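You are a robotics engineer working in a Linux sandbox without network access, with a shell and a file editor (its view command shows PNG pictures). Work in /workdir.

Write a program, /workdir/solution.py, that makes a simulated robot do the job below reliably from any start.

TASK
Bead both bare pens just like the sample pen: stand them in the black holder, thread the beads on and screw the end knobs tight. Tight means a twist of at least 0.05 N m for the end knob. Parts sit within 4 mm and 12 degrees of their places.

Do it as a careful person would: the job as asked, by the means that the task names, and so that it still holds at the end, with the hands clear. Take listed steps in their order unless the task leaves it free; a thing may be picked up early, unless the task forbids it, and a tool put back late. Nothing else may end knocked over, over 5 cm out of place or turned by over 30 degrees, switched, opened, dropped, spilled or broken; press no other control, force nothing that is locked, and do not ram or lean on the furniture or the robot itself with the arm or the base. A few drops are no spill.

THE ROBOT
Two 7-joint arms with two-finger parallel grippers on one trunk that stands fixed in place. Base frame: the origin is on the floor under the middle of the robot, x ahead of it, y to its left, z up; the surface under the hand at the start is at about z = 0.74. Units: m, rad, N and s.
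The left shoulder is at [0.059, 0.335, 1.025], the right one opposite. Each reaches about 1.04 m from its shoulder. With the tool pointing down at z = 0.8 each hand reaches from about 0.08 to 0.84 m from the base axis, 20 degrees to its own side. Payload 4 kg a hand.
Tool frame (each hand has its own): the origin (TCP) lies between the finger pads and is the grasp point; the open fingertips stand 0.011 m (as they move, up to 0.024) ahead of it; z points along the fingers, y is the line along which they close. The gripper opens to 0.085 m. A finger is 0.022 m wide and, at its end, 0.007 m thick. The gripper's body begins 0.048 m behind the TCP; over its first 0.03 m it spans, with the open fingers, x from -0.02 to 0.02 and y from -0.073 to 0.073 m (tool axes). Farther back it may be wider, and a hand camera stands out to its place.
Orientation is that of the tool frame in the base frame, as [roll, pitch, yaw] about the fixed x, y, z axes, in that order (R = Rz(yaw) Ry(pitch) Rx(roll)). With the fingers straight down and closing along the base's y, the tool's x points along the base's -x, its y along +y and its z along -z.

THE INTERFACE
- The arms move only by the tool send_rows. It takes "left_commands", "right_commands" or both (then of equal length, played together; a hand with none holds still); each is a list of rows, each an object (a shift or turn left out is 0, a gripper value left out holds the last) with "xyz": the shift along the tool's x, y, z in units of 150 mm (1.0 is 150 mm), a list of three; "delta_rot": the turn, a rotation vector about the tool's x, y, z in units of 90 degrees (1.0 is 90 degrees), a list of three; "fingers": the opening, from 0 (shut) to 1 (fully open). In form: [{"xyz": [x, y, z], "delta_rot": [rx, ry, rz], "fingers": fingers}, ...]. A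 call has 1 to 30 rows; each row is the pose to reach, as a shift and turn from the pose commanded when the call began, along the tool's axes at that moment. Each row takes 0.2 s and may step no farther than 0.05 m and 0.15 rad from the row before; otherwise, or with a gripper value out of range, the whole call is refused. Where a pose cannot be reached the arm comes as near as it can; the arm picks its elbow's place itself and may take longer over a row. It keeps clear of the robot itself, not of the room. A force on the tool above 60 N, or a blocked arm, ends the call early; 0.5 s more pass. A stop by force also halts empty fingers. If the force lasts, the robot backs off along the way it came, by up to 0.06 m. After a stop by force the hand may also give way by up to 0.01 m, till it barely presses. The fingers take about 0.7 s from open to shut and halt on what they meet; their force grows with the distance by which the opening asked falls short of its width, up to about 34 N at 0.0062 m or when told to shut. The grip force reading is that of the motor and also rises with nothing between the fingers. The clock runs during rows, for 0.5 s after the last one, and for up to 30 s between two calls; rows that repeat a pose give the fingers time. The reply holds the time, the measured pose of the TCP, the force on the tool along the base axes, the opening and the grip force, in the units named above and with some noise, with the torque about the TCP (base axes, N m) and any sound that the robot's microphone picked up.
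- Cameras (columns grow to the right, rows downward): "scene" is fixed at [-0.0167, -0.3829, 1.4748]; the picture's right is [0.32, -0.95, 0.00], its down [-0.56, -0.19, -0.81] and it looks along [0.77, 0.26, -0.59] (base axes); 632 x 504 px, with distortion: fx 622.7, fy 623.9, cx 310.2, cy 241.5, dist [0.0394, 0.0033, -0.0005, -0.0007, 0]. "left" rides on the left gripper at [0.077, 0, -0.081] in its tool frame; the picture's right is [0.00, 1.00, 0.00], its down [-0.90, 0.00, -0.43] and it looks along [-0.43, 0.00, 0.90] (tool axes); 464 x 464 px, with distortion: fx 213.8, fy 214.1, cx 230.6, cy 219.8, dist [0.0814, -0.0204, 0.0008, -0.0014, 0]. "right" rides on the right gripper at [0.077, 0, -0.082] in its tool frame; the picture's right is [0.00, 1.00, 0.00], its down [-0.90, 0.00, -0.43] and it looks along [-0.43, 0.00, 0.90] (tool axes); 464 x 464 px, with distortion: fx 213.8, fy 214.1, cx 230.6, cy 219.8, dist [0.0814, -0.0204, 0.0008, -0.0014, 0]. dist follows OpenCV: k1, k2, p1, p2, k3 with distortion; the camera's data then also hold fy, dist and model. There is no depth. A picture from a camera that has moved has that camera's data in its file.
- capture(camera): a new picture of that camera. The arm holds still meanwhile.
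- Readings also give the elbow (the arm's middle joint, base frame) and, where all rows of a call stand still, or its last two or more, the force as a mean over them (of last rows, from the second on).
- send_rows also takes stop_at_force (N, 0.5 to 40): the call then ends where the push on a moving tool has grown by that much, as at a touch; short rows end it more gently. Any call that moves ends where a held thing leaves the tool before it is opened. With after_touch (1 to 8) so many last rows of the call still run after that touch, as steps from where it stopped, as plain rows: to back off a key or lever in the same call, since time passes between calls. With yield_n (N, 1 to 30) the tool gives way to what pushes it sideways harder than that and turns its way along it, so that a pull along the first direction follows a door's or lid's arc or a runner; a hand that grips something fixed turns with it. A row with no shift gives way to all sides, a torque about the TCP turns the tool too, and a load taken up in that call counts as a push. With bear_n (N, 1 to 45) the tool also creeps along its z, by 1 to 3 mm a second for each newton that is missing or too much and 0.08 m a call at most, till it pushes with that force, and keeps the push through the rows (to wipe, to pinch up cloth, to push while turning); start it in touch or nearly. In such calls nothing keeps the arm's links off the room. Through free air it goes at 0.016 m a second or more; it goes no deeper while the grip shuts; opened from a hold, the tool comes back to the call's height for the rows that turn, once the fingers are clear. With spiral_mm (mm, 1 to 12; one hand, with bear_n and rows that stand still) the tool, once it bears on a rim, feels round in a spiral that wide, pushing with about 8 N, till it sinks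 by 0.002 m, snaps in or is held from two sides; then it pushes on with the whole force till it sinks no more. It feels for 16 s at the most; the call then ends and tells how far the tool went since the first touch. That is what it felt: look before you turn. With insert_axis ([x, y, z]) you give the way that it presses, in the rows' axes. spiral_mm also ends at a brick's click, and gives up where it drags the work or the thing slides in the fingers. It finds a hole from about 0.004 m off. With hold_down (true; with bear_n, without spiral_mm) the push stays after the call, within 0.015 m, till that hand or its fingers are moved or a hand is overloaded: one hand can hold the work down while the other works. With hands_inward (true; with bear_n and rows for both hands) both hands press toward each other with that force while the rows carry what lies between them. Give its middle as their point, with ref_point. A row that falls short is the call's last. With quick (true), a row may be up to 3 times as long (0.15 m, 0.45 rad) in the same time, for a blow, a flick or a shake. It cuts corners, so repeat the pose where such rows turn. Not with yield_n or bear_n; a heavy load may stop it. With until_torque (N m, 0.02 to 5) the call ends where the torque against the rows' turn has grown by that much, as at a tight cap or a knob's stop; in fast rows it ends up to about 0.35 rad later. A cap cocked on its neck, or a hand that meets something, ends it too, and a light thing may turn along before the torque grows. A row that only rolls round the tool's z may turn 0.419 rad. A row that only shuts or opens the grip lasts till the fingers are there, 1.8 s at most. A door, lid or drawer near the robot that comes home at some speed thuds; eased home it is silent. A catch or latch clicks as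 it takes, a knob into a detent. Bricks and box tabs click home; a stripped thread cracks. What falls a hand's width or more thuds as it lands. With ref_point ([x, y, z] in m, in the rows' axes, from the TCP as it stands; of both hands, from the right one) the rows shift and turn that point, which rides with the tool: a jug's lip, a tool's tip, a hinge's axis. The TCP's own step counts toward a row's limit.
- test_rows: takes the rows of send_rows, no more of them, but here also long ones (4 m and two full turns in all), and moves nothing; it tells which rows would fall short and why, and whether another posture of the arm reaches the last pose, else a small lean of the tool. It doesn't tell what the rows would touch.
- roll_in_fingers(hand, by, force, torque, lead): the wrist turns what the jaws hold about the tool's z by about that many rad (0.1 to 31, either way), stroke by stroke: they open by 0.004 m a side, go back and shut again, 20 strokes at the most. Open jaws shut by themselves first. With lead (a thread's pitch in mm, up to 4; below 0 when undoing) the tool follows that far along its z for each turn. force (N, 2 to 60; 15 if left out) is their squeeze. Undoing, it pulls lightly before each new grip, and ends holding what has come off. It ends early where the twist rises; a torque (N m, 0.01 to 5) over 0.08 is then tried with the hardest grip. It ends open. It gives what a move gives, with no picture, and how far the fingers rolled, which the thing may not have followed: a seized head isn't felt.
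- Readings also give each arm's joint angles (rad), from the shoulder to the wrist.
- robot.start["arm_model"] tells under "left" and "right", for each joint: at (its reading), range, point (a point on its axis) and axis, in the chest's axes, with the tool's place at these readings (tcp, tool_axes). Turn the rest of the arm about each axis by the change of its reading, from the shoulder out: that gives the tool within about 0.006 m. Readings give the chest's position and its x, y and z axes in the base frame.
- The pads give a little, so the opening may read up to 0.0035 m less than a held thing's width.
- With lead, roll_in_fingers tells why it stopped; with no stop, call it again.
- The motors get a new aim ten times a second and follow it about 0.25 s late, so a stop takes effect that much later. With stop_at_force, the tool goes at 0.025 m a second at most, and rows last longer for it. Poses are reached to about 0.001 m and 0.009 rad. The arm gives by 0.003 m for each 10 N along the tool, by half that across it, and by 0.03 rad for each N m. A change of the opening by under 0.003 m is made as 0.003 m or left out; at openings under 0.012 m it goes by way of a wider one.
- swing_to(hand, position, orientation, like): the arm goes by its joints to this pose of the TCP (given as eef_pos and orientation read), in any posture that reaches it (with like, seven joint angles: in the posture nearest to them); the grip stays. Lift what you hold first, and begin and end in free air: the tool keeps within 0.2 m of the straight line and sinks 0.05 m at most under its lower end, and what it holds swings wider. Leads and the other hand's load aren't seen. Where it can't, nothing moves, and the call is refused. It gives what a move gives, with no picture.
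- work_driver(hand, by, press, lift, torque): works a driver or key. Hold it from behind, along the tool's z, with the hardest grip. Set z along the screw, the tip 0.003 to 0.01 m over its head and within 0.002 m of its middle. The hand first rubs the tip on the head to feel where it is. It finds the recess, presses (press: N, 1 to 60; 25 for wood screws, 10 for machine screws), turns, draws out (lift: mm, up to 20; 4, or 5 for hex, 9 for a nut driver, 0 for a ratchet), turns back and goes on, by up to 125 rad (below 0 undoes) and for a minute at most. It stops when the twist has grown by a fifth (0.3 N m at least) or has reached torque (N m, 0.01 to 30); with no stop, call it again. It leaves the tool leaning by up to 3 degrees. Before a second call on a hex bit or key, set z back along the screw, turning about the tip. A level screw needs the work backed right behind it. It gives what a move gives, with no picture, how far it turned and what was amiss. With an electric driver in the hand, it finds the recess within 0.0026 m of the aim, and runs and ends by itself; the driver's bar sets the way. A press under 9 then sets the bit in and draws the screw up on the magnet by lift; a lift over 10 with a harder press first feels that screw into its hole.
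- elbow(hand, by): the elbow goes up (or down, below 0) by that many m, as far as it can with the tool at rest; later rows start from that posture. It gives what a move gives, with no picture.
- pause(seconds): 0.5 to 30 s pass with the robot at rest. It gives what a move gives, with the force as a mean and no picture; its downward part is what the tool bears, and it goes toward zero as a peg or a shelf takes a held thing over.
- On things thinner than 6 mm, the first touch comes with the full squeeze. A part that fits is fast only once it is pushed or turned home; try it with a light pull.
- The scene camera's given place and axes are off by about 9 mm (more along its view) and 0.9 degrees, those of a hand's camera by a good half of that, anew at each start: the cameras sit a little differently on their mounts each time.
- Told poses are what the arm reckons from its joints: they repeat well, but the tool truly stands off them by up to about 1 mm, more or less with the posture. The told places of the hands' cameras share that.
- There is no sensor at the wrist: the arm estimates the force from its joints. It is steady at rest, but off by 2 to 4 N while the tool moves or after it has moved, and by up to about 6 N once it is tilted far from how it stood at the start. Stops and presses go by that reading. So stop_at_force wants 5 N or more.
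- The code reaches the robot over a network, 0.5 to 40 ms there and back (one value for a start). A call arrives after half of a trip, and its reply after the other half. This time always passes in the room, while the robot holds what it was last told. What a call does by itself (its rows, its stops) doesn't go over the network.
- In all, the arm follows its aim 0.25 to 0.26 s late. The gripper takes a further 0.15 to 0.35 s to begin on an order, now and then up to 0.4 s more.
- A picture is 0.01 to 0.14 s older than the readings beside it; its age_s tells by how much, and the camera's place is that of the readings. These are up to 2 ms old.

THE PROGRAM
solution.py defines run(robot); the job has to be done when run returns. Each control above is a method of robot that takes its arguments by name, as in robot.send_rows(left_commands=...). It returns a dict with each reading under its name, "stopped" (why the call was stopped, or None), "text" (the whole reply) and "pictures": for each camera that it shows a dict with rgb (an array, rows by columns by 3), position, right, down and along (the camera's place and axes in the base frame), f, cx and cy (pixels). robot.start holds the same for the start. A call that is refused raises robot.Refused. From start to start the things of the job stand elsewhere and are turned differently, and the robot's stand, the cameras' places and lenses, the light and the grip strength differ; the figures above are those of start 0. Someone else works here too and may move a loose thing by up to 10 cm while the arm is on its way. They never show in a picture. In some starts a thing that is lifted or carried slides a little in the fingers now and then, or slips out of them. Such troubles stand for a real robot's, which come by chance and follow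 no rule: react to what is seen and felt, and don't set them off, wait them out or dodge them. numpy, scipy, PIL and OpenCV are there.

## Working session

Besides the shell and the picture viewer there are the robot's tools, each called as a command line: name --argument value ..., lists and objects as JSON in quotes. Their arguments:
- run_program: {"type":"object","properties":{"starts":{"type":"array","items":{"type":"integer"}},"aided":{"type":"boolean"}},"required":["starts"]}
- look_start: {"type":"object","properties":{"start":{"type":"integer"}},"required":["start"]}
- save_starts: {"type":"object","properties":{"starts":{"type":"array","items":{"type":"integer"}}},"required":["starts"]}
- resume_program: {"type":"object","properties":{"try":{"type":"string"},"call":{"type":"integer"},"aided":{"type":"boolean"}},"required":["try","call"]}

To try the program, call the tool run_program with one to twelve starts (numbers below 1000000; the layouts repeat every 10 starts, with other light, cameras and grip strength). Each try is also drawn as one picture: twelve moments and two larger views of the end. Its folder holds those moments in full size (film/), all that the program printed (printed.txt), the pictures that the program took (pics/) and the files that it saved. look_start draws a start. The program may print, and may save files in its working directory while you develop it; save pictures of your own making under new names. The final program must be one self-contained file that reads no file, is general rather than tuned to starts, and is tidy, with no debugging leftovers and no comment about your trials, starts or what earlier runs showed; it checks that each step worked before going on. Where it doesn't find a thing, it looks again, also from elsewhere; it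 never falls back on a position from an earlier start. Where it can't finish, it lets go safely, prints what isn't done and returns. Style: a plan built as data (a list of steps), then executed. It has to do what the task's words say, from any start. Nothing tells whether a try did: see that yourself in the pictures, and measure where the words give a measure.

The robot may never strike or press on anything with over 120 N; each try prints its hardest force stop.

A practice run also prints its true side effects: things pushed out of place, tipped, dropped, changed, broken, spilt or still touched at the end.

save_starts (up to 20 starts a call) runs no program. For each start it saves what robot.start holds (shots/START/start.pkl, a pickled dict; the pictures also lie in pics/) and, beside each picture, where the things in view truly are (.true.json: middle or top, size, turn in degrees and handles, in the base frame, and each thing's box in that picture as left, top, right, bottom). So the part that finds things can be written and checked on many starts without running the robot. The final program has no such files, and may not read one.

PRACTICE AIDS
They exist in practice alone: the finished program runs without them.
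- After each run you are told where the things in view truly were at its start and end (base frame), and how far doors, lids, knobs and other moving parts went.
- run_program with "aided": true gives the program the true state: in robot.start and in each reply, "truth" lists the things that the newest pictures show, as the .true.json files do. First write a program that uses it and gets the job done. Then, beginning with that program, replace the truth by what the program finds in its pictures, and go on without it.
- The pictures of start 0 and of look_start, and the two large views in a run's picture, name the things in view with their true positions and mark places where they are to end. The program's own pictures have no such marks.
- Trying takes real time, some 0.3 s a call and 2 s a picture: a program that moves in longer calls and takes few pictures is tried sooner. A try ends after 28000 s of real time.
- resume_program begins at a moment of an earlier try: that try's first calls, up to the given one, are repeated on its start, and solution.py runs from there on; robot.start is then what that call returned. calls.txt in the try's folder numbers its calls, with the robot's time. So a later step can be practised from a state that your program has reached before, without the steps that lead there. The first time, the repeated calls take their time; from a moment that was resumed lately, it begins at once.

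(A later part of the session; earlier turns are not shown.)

```bash
cd /workdir; ls runs | tail -8; wc -l src/*.py; for s in 0 3 6 9; do echo "=== $s"; tail -40 runs/021_start$s/notes.txt | cut -c1-220; done
```

```text
018_start9
019_start9
020_start0
020_start9
021_start0
021_start3
021_start6
021_start9
  285 src/a_model.py
  223 src/b_view.py
  365 src/c_find.py
  176 src/d_arm.py
  829 src/e_job.py
   62 src/f_plan.py
   50 src/z_dev.py
 1990 total
=== 0
   0.0 #0 STEP find the board and the parts
  59.4 #20 stock [('purple', 0.63, 0.616, 0.296, 0.748), ('purple', 0.51, 0.765, 0.101, 0.756), ('teal b', 0.5, 0.611, -0.325, 0.748), ('teal b', 0.49, 0.698, 0.177, 0.761), ('gold s', 0.6, 0.625, 0.122, 0.761), ('gold s
  59.4 #20 STEP read the sample pen
  74.9 #22 STEP see that the holder stands firm
  80.2 #25 STEP stand pen 1 in the holder
  88.9 #26 pen hover left 1.58 [1.67 4.43 0.  ] 0.774
 102.1 #27 TROUBLE there is no room to look from carry_out/call/stand_pen/sight_socket/look_past_load
 153.6 #41 stock [('purple', 0.59, 0.616, 0.296, 0.748), ('purple', 0.5, 0.765, 0.102, 0.756), ('teal b', 0.5, 0.611, -0.326, 0.748), ('teal b', 0.46, 0.698, 0.177, 0.761), ('gold s', 0.64, 0.625, 0.122, 0.761), ('gold s
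 164.8 #42 pen hover right 1.32 [-0.01 -0.74 -0.05] 0.314
 175.4 #43 TROUBLE there is no room to look from carry_out/call/stand_pen/sight_socket/look_past_load
 227.6 #57 stock [('purple', 0.59, 0.616, 0.296, 0.748), ('purple', 0.5, 0.765, 0.102, 0.756), ('teal b', 0.49, 0.611, -0.325, 0.748), ('teal b', 0.48, 0.699, 0.177, 0.761), ('gold s', 0.62, 0.625, 0.122, 0.761), ('gold 
 238.4 #58 pen hover left 1.6 [0.91 4.67 0.  ] 0.217
 251.3 #59 TROUBLE there is no room to look from carry_out/call/stand_pen/sight_socket/look_past_load
 303.3 #73 stock [('purple', 0.58, 0.616, 0.296, 0.748), ('purple', 0.51, 0.765, 0.102, 0.756), ('teal b', 0.5, 0.611, -0.325, 0.748), ('teal b', 0.49, 0.698, 0.178, 0.761), ('gold s', 0.59, 0.625, 0.123, 0.761), ('gold 
 314.0 #74 pen hover right 1.31 [1.97 4.22 0.31] 1.53
 328.8 #75 TROUBLE there is no room to look from carry_out/call/stand_pen/sight_socket/look_past_load
 382.6 #89 stock [('purple', 0.61, 0.616, 0.296, 0.748), ('purple', 0.48, 0.765, 0.102, 0.756), ('teal b', 0.52, 0.611, -0.326, 0.748), ('teal b', 0.47, 0.698, 0.177, 0.761), ('gold s', 0.62, 0.625, 0.122, 0.761), ('gold
 393.3 #90 pen hover left 1.58 [0.3  6.36 0.  ] 0.48
 406.3 #91 TROUBLE there is no room to look from carry_out/call/stand_pen/sight_socket/look_past_load
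=== 3
  57.6 #20 STEP read the sample pen
  73.2 #22 STEP see that the holder stands firm
  84.1 #25 STEP stand pen 1 in the holder
  92.6 #26 pen hover right 1.52 [1.14 5.36 0.  ] 0.299
 103.9 #27 TROUBLE there is no room to look from carry_out/call/stand_pen/sight_socket/look_past_load
 155.8 #41 stock [('purple', 0.41, 0.544, 0.285, 0.748), ('purple', 0.24, 0.632, 0.203, 0.761), ('teal b', 0.46, 0.68, -0.292, 0.748), ('teal b', 0.31, 0.71, 0.198, 0.765), ('gold s', 0.6, 0.593, 0.154, 0.761), ('gold s'
 166.9 #42 pen hover left 1.25 [0.38 2.85 0.  ] 0.0132
 182.4 #45 socket 0.38 [ 0.22 -0.11  0.  ]
 187.3 #46 pen in False 0.0331 [-2.1 -3.2  1.4]
 193.1 #47 Traceback (most recent call last):
  File "solution.py", line 1987, in run
    try: _run(robot)
         ~~~~^^^^^^^
  File "solution.py", line 1933, in run
    if not carry_out(job, step):
           ~~~~~~~~~^^^^^^^^^^^
  File "solution.py", line 1920, in carry_out
    if step.check is None or call(*step.check):
                             ~~~~^^^^^^^^^^^^^
  File "solution.py", line 1911, in call
    return method(job, *arguments)
  File "solution.py", line 1515, in pen_stands
    pen.standing = self.measure_rod(n, self.look_at_pen(n, self.on_pen(n, 0.135), 2)) > 0.2
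                                       ~~~~~~~~~~~~~~~~^^^^^^^^^^^^^^^^^^^^^^^^^^^^^
  File "solution.py", line 1510, in look_at_pen
    return self.look_past_load(arm, arm.look(), [point], count, [self.pens[n]])
           ~~~~~~~~~~~~~~~~~~~^^^^^^^^^^^^^^^^^^^^^^^^^^^^^^^^^^^^^^^^^^^^^^^^^
  File "solution.py", line 1244, in look_past_load
    load = clearance(placed(arm.load, pose), self.things() + self.floors())
  File "solution.py", line 177, in clearance
    return float(np.min(outside + np.minimum(np.maximum(sideways, upward), 0)))
                 ~~~~~~^^^^^^^^^^^^^^^^^^^^^^^^^^^^^^^^^^^^^^^^^^^^^^^^^^^^^^^
    return _wrapreduction(a, np.minimum, 'min', axis, None, out,
                          keepdims=keepdims, initial=initial, where=where)
    return ufunc.reduce(obj, axis, dtype, out, **passkwargs)
           ~~~~~~~~~~~~^^^^^^^^^^^^^^^^^^^^^^^^^^^^^^^^^^^^^
ValueError: zero-size array to reduction operation minimum which has no identity

=== 6
 347.1 #86 TROUBLE there is no room to look from carry_out/call/stand_pen/sight_socket/look_past_load
 397.6 #100 stock [('purple', 0.52, 0.608, 0.358, 0.748), ('purple', 0.46, 0.688, 0.153, 0.756), ('teal b', 0.48, 0.674, -0.232, 0.748), ('teal b', 0.39, 0.685, 0.236, 0.761), ('gold s', 0.57, 0.634, -0.163, 0.761), ('si
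 408.5 #101 pen hover left 1.52 [1.41 4.2  0.16] 0.0774
 415.6 #101 STOPPED stopped in row 4 (left hand): the held thing left the tool; the commanded pose is now the measured one
 415.6 #101 TROUBLE the left arm stopped: stopped in row 4 (left hand): the held thing left the tool; the commanded pose is now the measured one carry_out/call/stand_pen/pick_pen/move/send
 457.2 #115 stock [('purple', 0.55, 0.608, 0.357, 0.748), ('purple', 0.47, 0.688, 0.153, 0.756), ('teal b', 0.46, 0.675, -0.232, 0.748), ('teal b', 0.4, 0.685, 0.236, 0.761), ('gold s', 0.56, 0.633, -0.163, 0.761), ('gol
 467.8 #116 pen hover left 1.46 [1.82 6.77 0.  ] 0.876
 483.8 #119 socket 0.435 [-0.33  0.67  0.  ]
 488.6 #120 pen in False 0.0344 [-0.4 -2.6  0.3]
 494.8 #121 Traceback (most recent call last):
  File "solution.py", line 1987, in run
    try: _run(robot)
         ~~~~^^^^^^^
  File "solution.py", line 1933, in run
    if not carry_out(job, step):
           ~~~~~~~~~^^^^^^^^^^^
  File "solution.py", line 1920, in carry_out
    if step.check is None or call(*step.check):
                             ~~~~^^^^^^^^^^^^^
  File "solution.py", line 1911, in call
    return method(job, *arguments)
  File "solution.py", line 1515, in pen_stands
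    pen.standing = self.measure_rod(n, self.look_at_pen(n, self.on_pen(n, 0.135), 2)) > 0.2
                                       ~~~~~~~~~~~~~~~~^^^^^^^^^^^^^^^^^^^^^^^^^^^^^
  File "solution.py", line 1510, in look_at_pen
    return self.look_past_load(arm, arm.look(), [point], count, [self.pens[n]])
           ~~~~~~~~~~~~~~~~~~~^^^^^^^^^^^^^^^^^^^^^^^^^^^^^^^^^^^^^^^^^^^^^^^^^
  File "solution.py", line 1244, in look_past_load
    load = clearance(placed(arm.load, pose), self.things() + self.floors())
  File "solution.py", line 177, in clearance
    return float(np.min(outside + np.minimum(np.maximum(sideways, upward), 0)))
                 ~~~~~~^^^^^^^^^^^^^^^^^^^^^^^^^^^^^^^^^^^^^^^^^^^^^^^^^^^^^^^
    return _wrapreduction(a, np.minimum, 'min', axis, None, out,
                          keepdims=keepdims, initial=initial, where=where)
    return ufunc.reduce(obj, axis, dtype, out, **passkwargs)
           ~~~~~~~~~~~~^^^^^^^^^^^^^^^^^^^^^^^^^^^^^^^^^^^^^
ValueError: zero-size array to reduction operation minimum which has no identity

=== 9
   0.0 #0 STEP find the board and the parts
  58.2 #20 stock [('purple', 0.56, 0.555, 0.368, 0.748), ('purple', 0.49, 0.699, 0.19, 0.761), ('teal b', 0.62, 0.66, -0.24, 0.748), ('teal b', 0.5, 0.709, 0.253, 0.765), ('gold s', 0.64, 0.653, -0.154, 0.761), ('gold s'
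  58.2 #20 STEP read the sample pen
  74.7 #22 STEP see that the holder stands firm
 115.8 #28 STEP stand pen 1 in the holder
 124.1 #29 pen hover right 1.57 [1.42 3.05 0.  ] 0.466
 135.3 #30 TROUBLE there is no room to look from carry_out/call/stand_pen/sight_socket/look_past_load
 187.7 #44 stock [('purple', 0.56, 0.555, 0.368, 0.748), ('purple', 0.43, 0.7, 0.19, 0.761), ('teal b', 0.56, 0.66, -0.24, 0.748), ('teal b', 0.44, 0.709, 0.253, 0.765), ('gold s', 0.61, 0.595, 0.205, 0.761), ('gold s', 
 198.8 #45 pen hover right 1.46 [-0.12  5.37  0.  ] 0.73
 212.7 #46 TROUBLE there is no room to look from carry_out/call/stand_pen/sight_socket/look_past_load
 266.3 #60 stock [('purple', 0.56, 0.555, 0.368, 0.748), ('purple', 0.47, 0.699, 0.19, 0.761), ('teal b', 0.57, 0.661, -0.24, 0.748), ('teal b', 0.45, 0.71, 0.253, 0.765), ('gold s', 0.64, 0.595, 0.205, 0.761), ('gold s'
 277.2 #61 pen hover right 1.54 [0.29 4.57 0.  ] 0.723
 291.5 #62 TROUBLE there is no room to look from carry_out/call/stand_pen/sight_socket/look_past_load
 347.1 #76 stock [('purple', 0.54, 0.554, 0.368, 0.748), ('purple', 0.45, 0.699, 0.19, 0.761), ('teal b', 0.57, 0.661, -0.24, 0.748), ('teal b', 0.44, 0.709, 0.253, 0.765), ('gold s', 0.63, 0.595, 0.205, 0.761), ('gold s
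 357.4 #77 pen hover right 1.56 [1.67 3.76 0.  ] 0.239
 370.8 #78 TROUBLE there is no room to look from carry_out/call/stand_pen/sight_socket/look_past_load
 424.5 #92 stock [('purple', 0.56, 0.555, 0.368, 0.748), ('purple', 0.48, 0.699, 0.19, 0.761), ('teal b', 0.58, 0.661, -0.24, 0.748), ('teal b', 0.44, 0.71, 0.253, 0.765), ('gold s', 0.63, 0.595, 0.204, 0.761), ('gold s'
 435.2 #93 pen hover right 1.46 [1.12 5.58 0.  ] 0.103
 449.1 #94 TROUBLE there is no room to look from carry_out/call/stand_pen/sight_socket/look_past_load
```

```bash
cd /workdir; cat src/a_model.py src/d_arm.py
```

```text
"""Beads two bare pens like the sample pen.

The job is a list of steps (see make_plan). Every step finds what it needs in the hand cameras,
acts, checks the result and tries again where the check fails. Lengths are in metres, angles in
degrees unless a name says otherwise.
"""
import itertools
from dataclasses import dataclass, field
from functools import lru_cache

import cv2
import numpy as np
from scipy import ndimage, optimize
from scipy.spatial.transform import Rotation

MM = 0.001
UP = np.array([0.0, 0.0, 1.0])

# ---------------------------------------------------------------- shapes of the equipment
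# Heights are in the base frame; outlines (x0, x1, y0, y1) are in the frame of the work board.

TABLE_Z, BOARD_Z, PLATE_Z, PEG_Z, PIN_Z = 0.740, 0.748, 0.753, 0.757, 0.763
BOARD = (-0.135, 0.135, -0.260, 0.260)
PEG_PLATES = [(-0.113, 0.037, 0.112, 0.246), (-0.113, 0.037, -0.246, -0.112)]
REST_PLATE = (-0.112, -0.022, -0.048, 0.082)
SAMPLE_PLATE = (0.070, 0.127, 0.122, 0.220)
DARK_PLATES = PEG_PLATES + [REST_PLATE, SAMPLE_PLATE]
SIGN, SIGN_Z = (0.076, 0.088, 0.133, 0.209), 0.792
SAMPLE_STAND = (0.070, 0.125, 0.128, 0.214)
CRADLES = [(x - 0.011, x + 0.011, y - 0.004, y + 0.004) for x in (-0.094, -0.039) for y in (0.004, 0.053)]
CRADLE_Z = 0.774
PEGS = [(x, s * y) for s in (1, -1) for x in (-0.095, -0.038, 0.019) for y in (0.130, 0.179, 0.228)]
PEG_RADIUS = 6 * MM
WALL_ROOM = 0.54  # How far to the left of the board's middle the arms keep clear of the wall and its door handle.
SAMPLE = (0.105, 0.171)
SAMPLE_COLLAR_Z = 0.832

HOLDER_HALF, HOLDER_PLATE = (0.065, 0.035), 6 * MM
SOCKET_OFFSET, SOCKET_RADIUS, SOCKET_BORE, SOCKET_HEIGHT, SOCKET_DEPTH = 0.040, 0.0125, 0.0066, 0.044, 0.038

# Distances along a pen from its writing tip.
PEN_CONE, PEN_BARREL, PEN_COLLAR, PEN_LENGTH = 0.012, 0.075, 0.078, 0.150
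PEN_RADIUS, ROD_RADIUS = 6 * MM, 1.5 * MM


@dataclass(frozen=True)
class Kind:
    name: str
    radius: float
    height: float


BEADS = [Kind(name, 8.9 * MM, 16 * MM) for name in ("purple bead", "teal bead", "pearl bead")]
SPACERS = [Kind(name, 7.4 * MM, 8 * MM) for name in ("gold spacer", "silver spacer")]
PURPLE, TEAL, PEARL = BEADS
GOLD, SILVER = SPACERS
KNOB = Kind("end knob", 7.9 * MM, 16 * MM)
OTHER = Kind("other thing", 9 * MM, 16 * MM)


class Trouble(Exception):
    """Something did not work out; the step in hand may be tried again."""


# ---------------------------------------------------------------- geometry

def unit(v):
    v = np.asarray(v, float)
    return v / np.maximum(np.linalg.norm(v, axis=-1, keepdims=True), 1e-12)


def length(v):
    return np.linalg.norm(v, axis=-1)


def turn(axis, degrees):
    c, s = np.cos(np.radians(degrees)), np.sin(np.radians(degrees))
    i, j = {"x": (1, 2), "y": (2, 0), "z": (0, 1)}[axis]
    matrix = np.eye(3)
    matrix[i, i], matrix[i, j], matrix[j, i], matrix[j, j] = c, -s, s, c
    return matrix


def heading(degrees):
    a = np.radians(degrees)
    return np.stack([np.cos(a), np.sin(a), np.zeros_like(a)], -1)


def bearing(v):
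    return float(np.degrees(np.arctan2(v[1], v[0])))


def wrapped(degrees):
    return (degrees + 180) % 360 - 180


def attitude(azimuth, tilt):
    """Tool axes with the camera on the side of the azimuth and the fingers tilted toward it."""
    return turn("z", azimuth) @ turn("y", -tilt) @ np.diag([1.0, -1.0, -1.0])


def rotvec(matrix):
    return Rotation.from_matrix(matrix).as_rotvec()


def rotation(vector):
    return Rotation.from_rotvec(vector).as_matrix()


def at_height(point, z):
    return np.array([point[0], point[1], z])


def across(direction):
    """Two unit vectors at right angles to each direction."""
    u = unit(np.cross(direction, [0.6, 0.8, 0.001]))
    return u, np.cross(unit(direction), u)


def square_grid(reach, step):
    ticks = np.arange(-round(reach / step), round(reach / step) + 1) * step
    return np.array([(x, y, 0.0) for x in ticks for y in ticks])


def climb(score, start, reach, step, rounds=3):
    """The point near start, at its height, with the best score; searched from coarse to fine."""
    best, value = np.array(start, float), 0.0
    for _ in range(rounds):
        points = best + square_grid(reach, step)
        values = score(points)
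        best, value = points[np.argmax(values)], float(np.max(values))
        reach, step = step, step / 3
    return best, value


@dataclass
class Frame:
    """An upright frame that stands somewhere on the floor plan."""
    origin: np.ndarray
    yaw: float

    def to_base(self, points):
        return np.asarray(points, float) @ turn("z", self.yaw).T + at_height(self.origin, 0)

    def to_local(self, points):
        return (np.asarray(points, float) - at_height(self.origin, 0)) @ turn("z", self.yaw)

    def prism(self, outline, top):
        x0, x1, y0, y1 = outline
        x, y, _ = self.to_base([(x0 + x1) / 2, (y0 + y1) / 2, 0])
        return (x, y, (x1 - x0) / 2, (y1 - y0) / 2, 0.0, np.radians(self.yaw), top)


def post(centre, radius, top):
    return (centre[0], centre[1], 0.0, 0.0, radius, 0.0, top)


def inside(points, outline, margin=0.0):
    x0, x1, y0, y1 = outline
    x, y = points[..., 0], points[..., 1]
    return (x > x0 - margin) & (x < x1 + margin) & (y > y0 - margin) & (y < y1 + margin)


def gaps(points, prisms):
    """Sideways and upward distance from each point (rows) to each upright prism (columns)."""
    x, y, half_x, half_y, radius, yaw, top = np.asarray(prisms).T
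    dx, dy = points[:, :1] - x, points[:, 1:2] - y
    u = np.abs(dx * np.cos(yaw) + dy * np.sin(yaw)) - half_x
    v = np.abs(dy * np.cos(yaw) - dx * np.sin(yaw)) - half_y
    sideways = np.hypot(np.maximum(u, 0), np.maximum(v, 0)) + np.minimum(np.maximum(u, v), 0) - radius
    return sideways, points[:, 2:] - top


def clearance(points, prisms):
    sideways, upward = gaps(points, prisms)
    outside = np.hypot(np.maximum(sideways, 0), np.maximum(upward, 0))
    return float(np.min(outside + np.minimum(np.maximum(sideways, upward), 0)))


# ---------------------------------------------------------------- the hand and the arm

CAMERA = np.array([0.077, 0.0, -0.081])
FULL_OPENING = 0.085
PAD_HALF = 0.011
# The edges of a fully open fingertip that its camera sees against the room (tool axes, mm).
FINGER_OUTLINE = [((8.5, 44.8, 11), (8.5, 47.8, 11)), ((6, 42.8, 11.3), (-6, 42.8, 11.3)),
                  ((-11.2, 42.8, 6), (-11.2, 42.8, -14)), ((10.6, 49.4, 7), (10.6, 49.4, 1))]
SHOULDER = np.array([0.06, 0.335, 1.025])
UPPER_ARM, FOREARM, HAND = 0.4208, 0.3143, 0.3095
JOINT_LIMITS = np.degrees([3.054, 2.199, 3.054, 2.53, 3.054, 2.042, 3.054])


def fingertip(width):
    """How far the fingertips stand ahead of the TCP at this opening."""
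    return float(np.interp(width, [0, 0.02, 0.035, 0.06, 0.085], [0.024, 0.0238, 0.023, 0.0187, 0.011]))


@lru_cache(maxsize=64)
def hand_solids(width):
    """The hand as convex solids, each given by two rectangles (half x, y0, y1, z) in tool axes."""
    half, tip = width / 2, fingertip(width)
    elbow_y, elbow_z = 0.061 + 0.14 * width, -0.070 - 0.25 * width
    finger = [((PAD_HALF, half, half + 0.0075, tip), (PAD_HALF, half, half + 0.0085, tip - 0.041)),
              ((0.014, half, half + 0.027, tip - 0.043), (0.015, half, half + 0.031, tip - 0.058)),
              ((0.017, half, half + 0.031, tip - 0.058), (0.019, 0.010, elbow_y, elbow_z))]
    solids = [[(sx * x, side * y, z) for x, y0, y1, z in solid for sx in (-1, 1) for y in (y0, y1)]
              for side in (-1, 1) for solid in finger]
    blocks = [(-0.020, 0.020, 0.035, -0.048, -0.100), (-0.036, 0.036, 0.036, -0.100, -0.310),
              (-0.052, -0.028, 0.016, -0.085, -0.120), (0.038, 0.094, 0.013, -0.087, -0.120),
              (0.035, 0.078, 0.046, -0.140, -0.162)]
    solids += [[(x, y, z) for z in (z0, z1) for x in (x0, x1) for y in (-y1, y1)] for x0, x1, y1, z0, z1 in blocks]
    return np.array(solids)


@lru_cache(maxsize=None)
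def hand_points(width):
    """Points on the hand's skin in tool axes: close ones on the pads, sparse ones on the rest."""
    clouds = []
    for index, corners in enumerate(hand_solids(width)):
        corners = corners.reshape(2, 2, 2, 3)
        step = 0.004 if index in (0, 3) else 0.012
        spans = [length(corners[1, 1, 1] - c) for c in (corners[0, 1, 1], corners[1, 0, 1], corners[1, 1, 0])]
        ticks = [np.linspace(0, 1, int(span / step) + 2) for span in spans]
        weights = [np.stack([1 - t, t], 1) for t in ticks]
        cloud = np.einsum("ia,jb,kc,abcd->ijkd", *weights, corners)
        skin = np.ones(cloud.shape[:3], bool)
        skin[1:-1, 1:-1, 1:-1] = False
        clouds.append(cloud[skin])
    return np.vstack([clouds[0], clouds[3]]), np.vstack([c for i, c in enumerate(clouds) if i not in (0, 3)])


def linkage(joints, side):
    """Elbow, pose of the TCP and Jacobian for joint angles in degrees; side is 1 for the left arm, -1 for the right."""
    frame, place, axes, points = np.eye(3), SHOULDER * [1, side, 1], [], []
    signs, links = (-side, 1, side, 1, side, 1, side), (0, 0, UPPER_ARM, 0, FOREARM, 0, HAND)
    for angle, name, sign, link in zip(joints, "zyzyzyz", signs, links):
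        axes.append(sign * frame[:, "xyz".index(name)])
        points.append(place)
        frame = frame @ turn(name, sign * angle)
        place = place + link * frame[:, 2]
    return points[3], (place, frame @ turn("z", 180)), np.hstack([np.cross(axes, place - np.array(points)), axes]).T


def elbow_track(joints, poses, side):
    """Where the elbow is at each pose after the first, as the arm takes the least joint motion."""
    track = []
    for a, b in zip(poses, poses[1:]):
        half_step = np.r_[b[0] - a[0], rotvec(b[1] @ a[1].T)] / 2
        for _ in range(2):
            jacobian = linkage(joints, side)[2]
            joints = joints + np.degrees(jacobian.T @ np.linalg.solve(jacobian @ jacobian.T + 1e-4 * np.eye(6), half_step))
        track.append(linkage(joints, side)[0])
    return np.array(track)


def posture(position, axes, side):
    """The easiest joint angles for a tool pose and their strain, which is over 1 near a limit."""
    shoulder = SHOULDER * [1, side, 1]
    wrist = position - HAND * axes[:, 2]
    reach, along = length(wrist - shoulder), unit(wrist - shoulder)
    best = (np.inf, None)
    if not 0.27 < reach < UPPER_ARM + FOREARM - 0.008:
        return best
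    foot = (UPPER_ARM ** 2 - FOREARM ** 2 + reach ** 2) / (2 * reach)
    above = unit(UP - along * along[2])
    outward = side * np.cross(above, along)
    for swivel in np.radians([-20, 0, 15, 30, 50]):
        offset = np.sqrt(UPPER_ARM ** 2 - foot ** 2) * (np.cos(swivel) * above + np.sin(swivel) * outward)
        upper = unit(foot * along + offset)
        q1, q2 = bearing(upper), np.degrees(np.arccos(upper[2]))
        frame = turn("z", q1) @ turn("y", q2)
        lower = unit(wrist - shoulder - UPPER_ARM * upper) @ frame
        q3, q4 = bearing(lower), np.degrees(np.arccos(np.clip(lower[2], -1, 1)))
        rest = (frame @ turn("z", q3) @ turn("y", q4)).T @ axes @ turn("z", 180)
        for sign in (1, -1):
            q5, q7 = bearing(sign * rest[:, 2]), bearing(sign * rest[2] * [-1, 1, 1])
            q6 = sign * np.degrees(np.arccos(np.clip(rest[2, 2], -1, 1)))
            q = np.array([-side * q1, q2, side * q3, q4, side * q5, q6, side * q7])
            strain = (0.5 * (swivel - 0.2) ** 2 + (q5 / 150) ** 2 + (q7 / 330) ** 2
                      + np.sum((np.maximum(np.abs(q) - JOINT_LIMITS + 17, 0) / 13) ** 2)
                      + (max(reach - 0.70, 0) / 0.03) ** 2)
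            if strain < best[0]:
                best = (strain, q)
    return best


# ---------------------------------------------------------------- moving the arms

ROW_SHIFT, ROW_TURN = 0.04, 0.125
TRAVEL_MARGIN = 0.018


def raised(pose, height):
    return pose[0] + height * UP, pose[1]


def placed(points, pose):
    """Points given in tool axes, in the base frame."""
    return np.asarray(points) @ pose[1].T + pose[0]


def pose_with(point, place, axes):
    """The pose that has this point of the tool at that place."""
    return place - axes @ point, axes


def line(start, goal, step=ROW_SHIFT, pivot=np.zeros(3)):
    """Poses after start up to goal, along which the pivot goes straight."""
    a, b, swing = placed(pivot, start), placed(pivot, goal), rotvec(start[1].T @ goal[1])
    count = int(max(length(b - a) / step, length(goal[0] - start[0]) / ROW_SHIFT, length(swing) / ROW_TURN)) + 1
    return [pose_with(pivot, a + t * (b - a), start[1] @ rotation(t * swing)) for t in np.arange(1, count + 1) / count]


class Link:
    """The robot and its newest readings."""

    def __init__(self, robot):
        self.robot, self.readings = robot, dict(robot.start)

    def call(self, control, **arguments):
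        try:
            reply = getattr(self.robot, control)(**arguments)
        except self.robot.Refused as refusal:
            raise Trouble(f"{control} was refused: {refusal}")
        self.readings.update(reply)
        return reply


class Arm:
    def __init__(self, link, name, side):
        self.link, self.name, self.side = link, name, side
        self.mount, self.white = np.zeros(6), np.zeros(2)
        self.load, self.put_back = np.zeros((0, 3)), None
        self.wall = 0.45

    def reading(self, name):
        return np.array(self.link.readings[f"{self.name}_{name}"])

    @property
    def pose(self):
        return self.reading("eef_pos"), Rotation.from_euler("xyz", self.reading("orientation")).as_matrix()

    @property
    def width(self):
        return float(self.reading("width"))

    @property
    def joints(self):
        return np.degrees(self.reading("joint angles"))

    def view(self, picture):
        return View(picture, self.pose, self.width, self.mount, self.white)

    def look(self):
        return self.view(self.link.call("capture", camera=self.name)["pictures"][self.name])

    def beyond_wall(self, pose):
        return placed(hand_solids(FULL_OPENING).reshape(-1, 3), pose)[:, 1].max() + 0.01 - self.wall

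    def strain(self, *poses):
        strain = max(posture(*pose, self.side)[0] for pose in poses)
        return strain if strain < 2.5 and max(map(self.beyond_wall, poses)) < 0 else np.inf

    def rows_clear_of_wall(self, poses):
        """How many of these poses the arm can go through at once; the elbow is raised where it nears the wall."""
        if self.side < 0:
            return len(poses)
        for raise_first in (False, True):
            if raise_first:
                self.link.call("elbow", hand=self.name, by=0.3)
            spare = self.wall - 0.04 - elbow_track(self.joints, [self.pose] + poses, self.side)[:, 1]
            count = int(np.argmax(np.r_[spare, -1] < 0))
            if count:
                return count
        count = int(np.argmax(np.r_[spare, -1] < -0.03))
        if not count:
            raise Trouble(f"the {self.name} elbow would meet the wall")
        return min(count, 3)

    def send(self, poses, widths=None, **options):
        """Plays poses, with an opening for each or for all; tells whether a force ended it."""
        widths = widths if isinstance(widths, list) else [widths] * len(poses)
        position, axes = self.pose
        while poses:
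            count, rows = self.rows_clear_of_wall(poses[:30]), []
            for pose, width in zip(poses[:count], widths):
                rows.append({"xyz": list((pose[0] - position) @ axes / 0.15),
                             "delta_rot": list(rotvec(axes.T @ pose[1]) / (np.pi / 2))})
                if width is not None:
                    rows[-1]["fingers"] = min(width / FULL_OPENING, 1.0)
            stopped = self.link.call("send_rows", **{f"{self.name}_commands": rows}, **options)["stopped"]
            if stopped and options and "force" in stopped:
                return True
            if stopped:
                raise Trouble(f"the {self.name} arm stopped: {stopped}")
            (position, axes), poses, widths = pose, poses[count:], widths[count:]
        return False

    def grip(self, width):
        self.send([self.pose], width)
        return self.width

    def release(self, width):
        self.load, self.put_back = np.zeros((0, 3)), None
        self.grip(width)

    def move(self, goal, step=ROW_SHIFT, pivot=np.zeros(3), rest=0):
        self.send(line(self.pose, goal, step, pivot) + [goal] * rest)

    def feel(self, goal, step=5 * MM, force=7):
        """Goes straight toward goal till it touches something; tells whether it did."""
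        return self.send(line(self.pose, goal, step), stop_at_force=force)

    def settle(self, goal, pivot, tolerance=0.3 * MM):
        for _ in range(3):
            if length(placed(pivot, self.pose) - placed(pivot, goal)) < tolerance:
                break
            self.move(goal, rest=1)

    def way_to(self, goal):
        """Poses from here to goal: straight for a small turn, else as the joints would go."""
        start = self.pose
        if length(rotvec(start[1].T @ goal[1])) < 0.6:
            return [start] + line(start, goal)
        first, last = self.joints, posture(*goal, self.side)[1]
        if last is None:
            raise Trouble(f"the {self.name} arm cannot reach that far")
        shares = np.linspace(0, 1, 150)
        model = [linkage(first + t * (last - first), self.side)[1] for t in shares]
        shift, swing = start[0] - model[0][0], rotvec(model[0][1].T @ start[1])
        way = [start]
        for t, (position, axes) in zip(shares, model):
            position = position + (1 - t) * shift
            position[2] = start[0][2] + t * (goal[0][2] - start[0][2])
            pose = position, axes @ rotation((1 - t) * swing)
            position[1] -= max(self.beyond_wall(pose), 0) * min(10 * t, 1)
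            if length(pose[0] - way[-1][0]) > 0.8 * ROW_SHIFT or length(rotvec(way[-1][1].T @ pose[1])) > 0.8 * ROW_TURN:
                way.append(pose)
        return way + [goal]

    def travel(self, goal, obstacles, width=None):
        """Goes to goal over the obstacles, leaving and arriving straight up and down where it is tight."""
        way = self.way_to(goal)
        widths = {round(self.width, 3), round(width or self.width, 3)}
        skin = np.vstack([cloud[::3] for w in widths for cloud in hand_points(w)] + [self.load])
        heights = []
        for pose in way:
            sideways, upward = gaps(placed(skin, pose), obstacles)
            heights.append(pose[0][2] + max(0, TRAVEL_MARGIN - upward[sideways < TRAVEL_MARGIN].min()))
        lifted = np.array([h > pose[0][2] for h, pose in zip(heights, way)])
        heights = np.maximum(heights, ndimage.maximum_filter1d(heights * lifted, 3))
        heights = np.minimum(np.maximum.accumulate(heights), np.maximum.accumulate(heights[::-1])[::-1])
        high = [(at_height(position, z), axes) for (position, axes), z in zip(way, heights)]
        rise = line(way[0], high[0], 0.025) + [high[0]] if high[0][0][2] > way[0][0][2] + MM else []
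        cruise = [pose for a, b in zip(high, high[1:]) for pose in line(a, b)]
        descent = [high[-1]] * 2 + line(high[-1], goal, 0.025) if high[-1][0][2] > goal[0][2] + MM else []
        rest = cruise + descent + [goal] * 2
        self.send(rise + rest, [None] * len(rise) + [width] * len(rest))
        if length(self.pose[0] - goal[0]) > 5 * MM or length(rotvec(self.pose[1].T @ goal[1])) > 0.05:
            raise Trouble(f"the {self.name} arm fell short of its goal")
```

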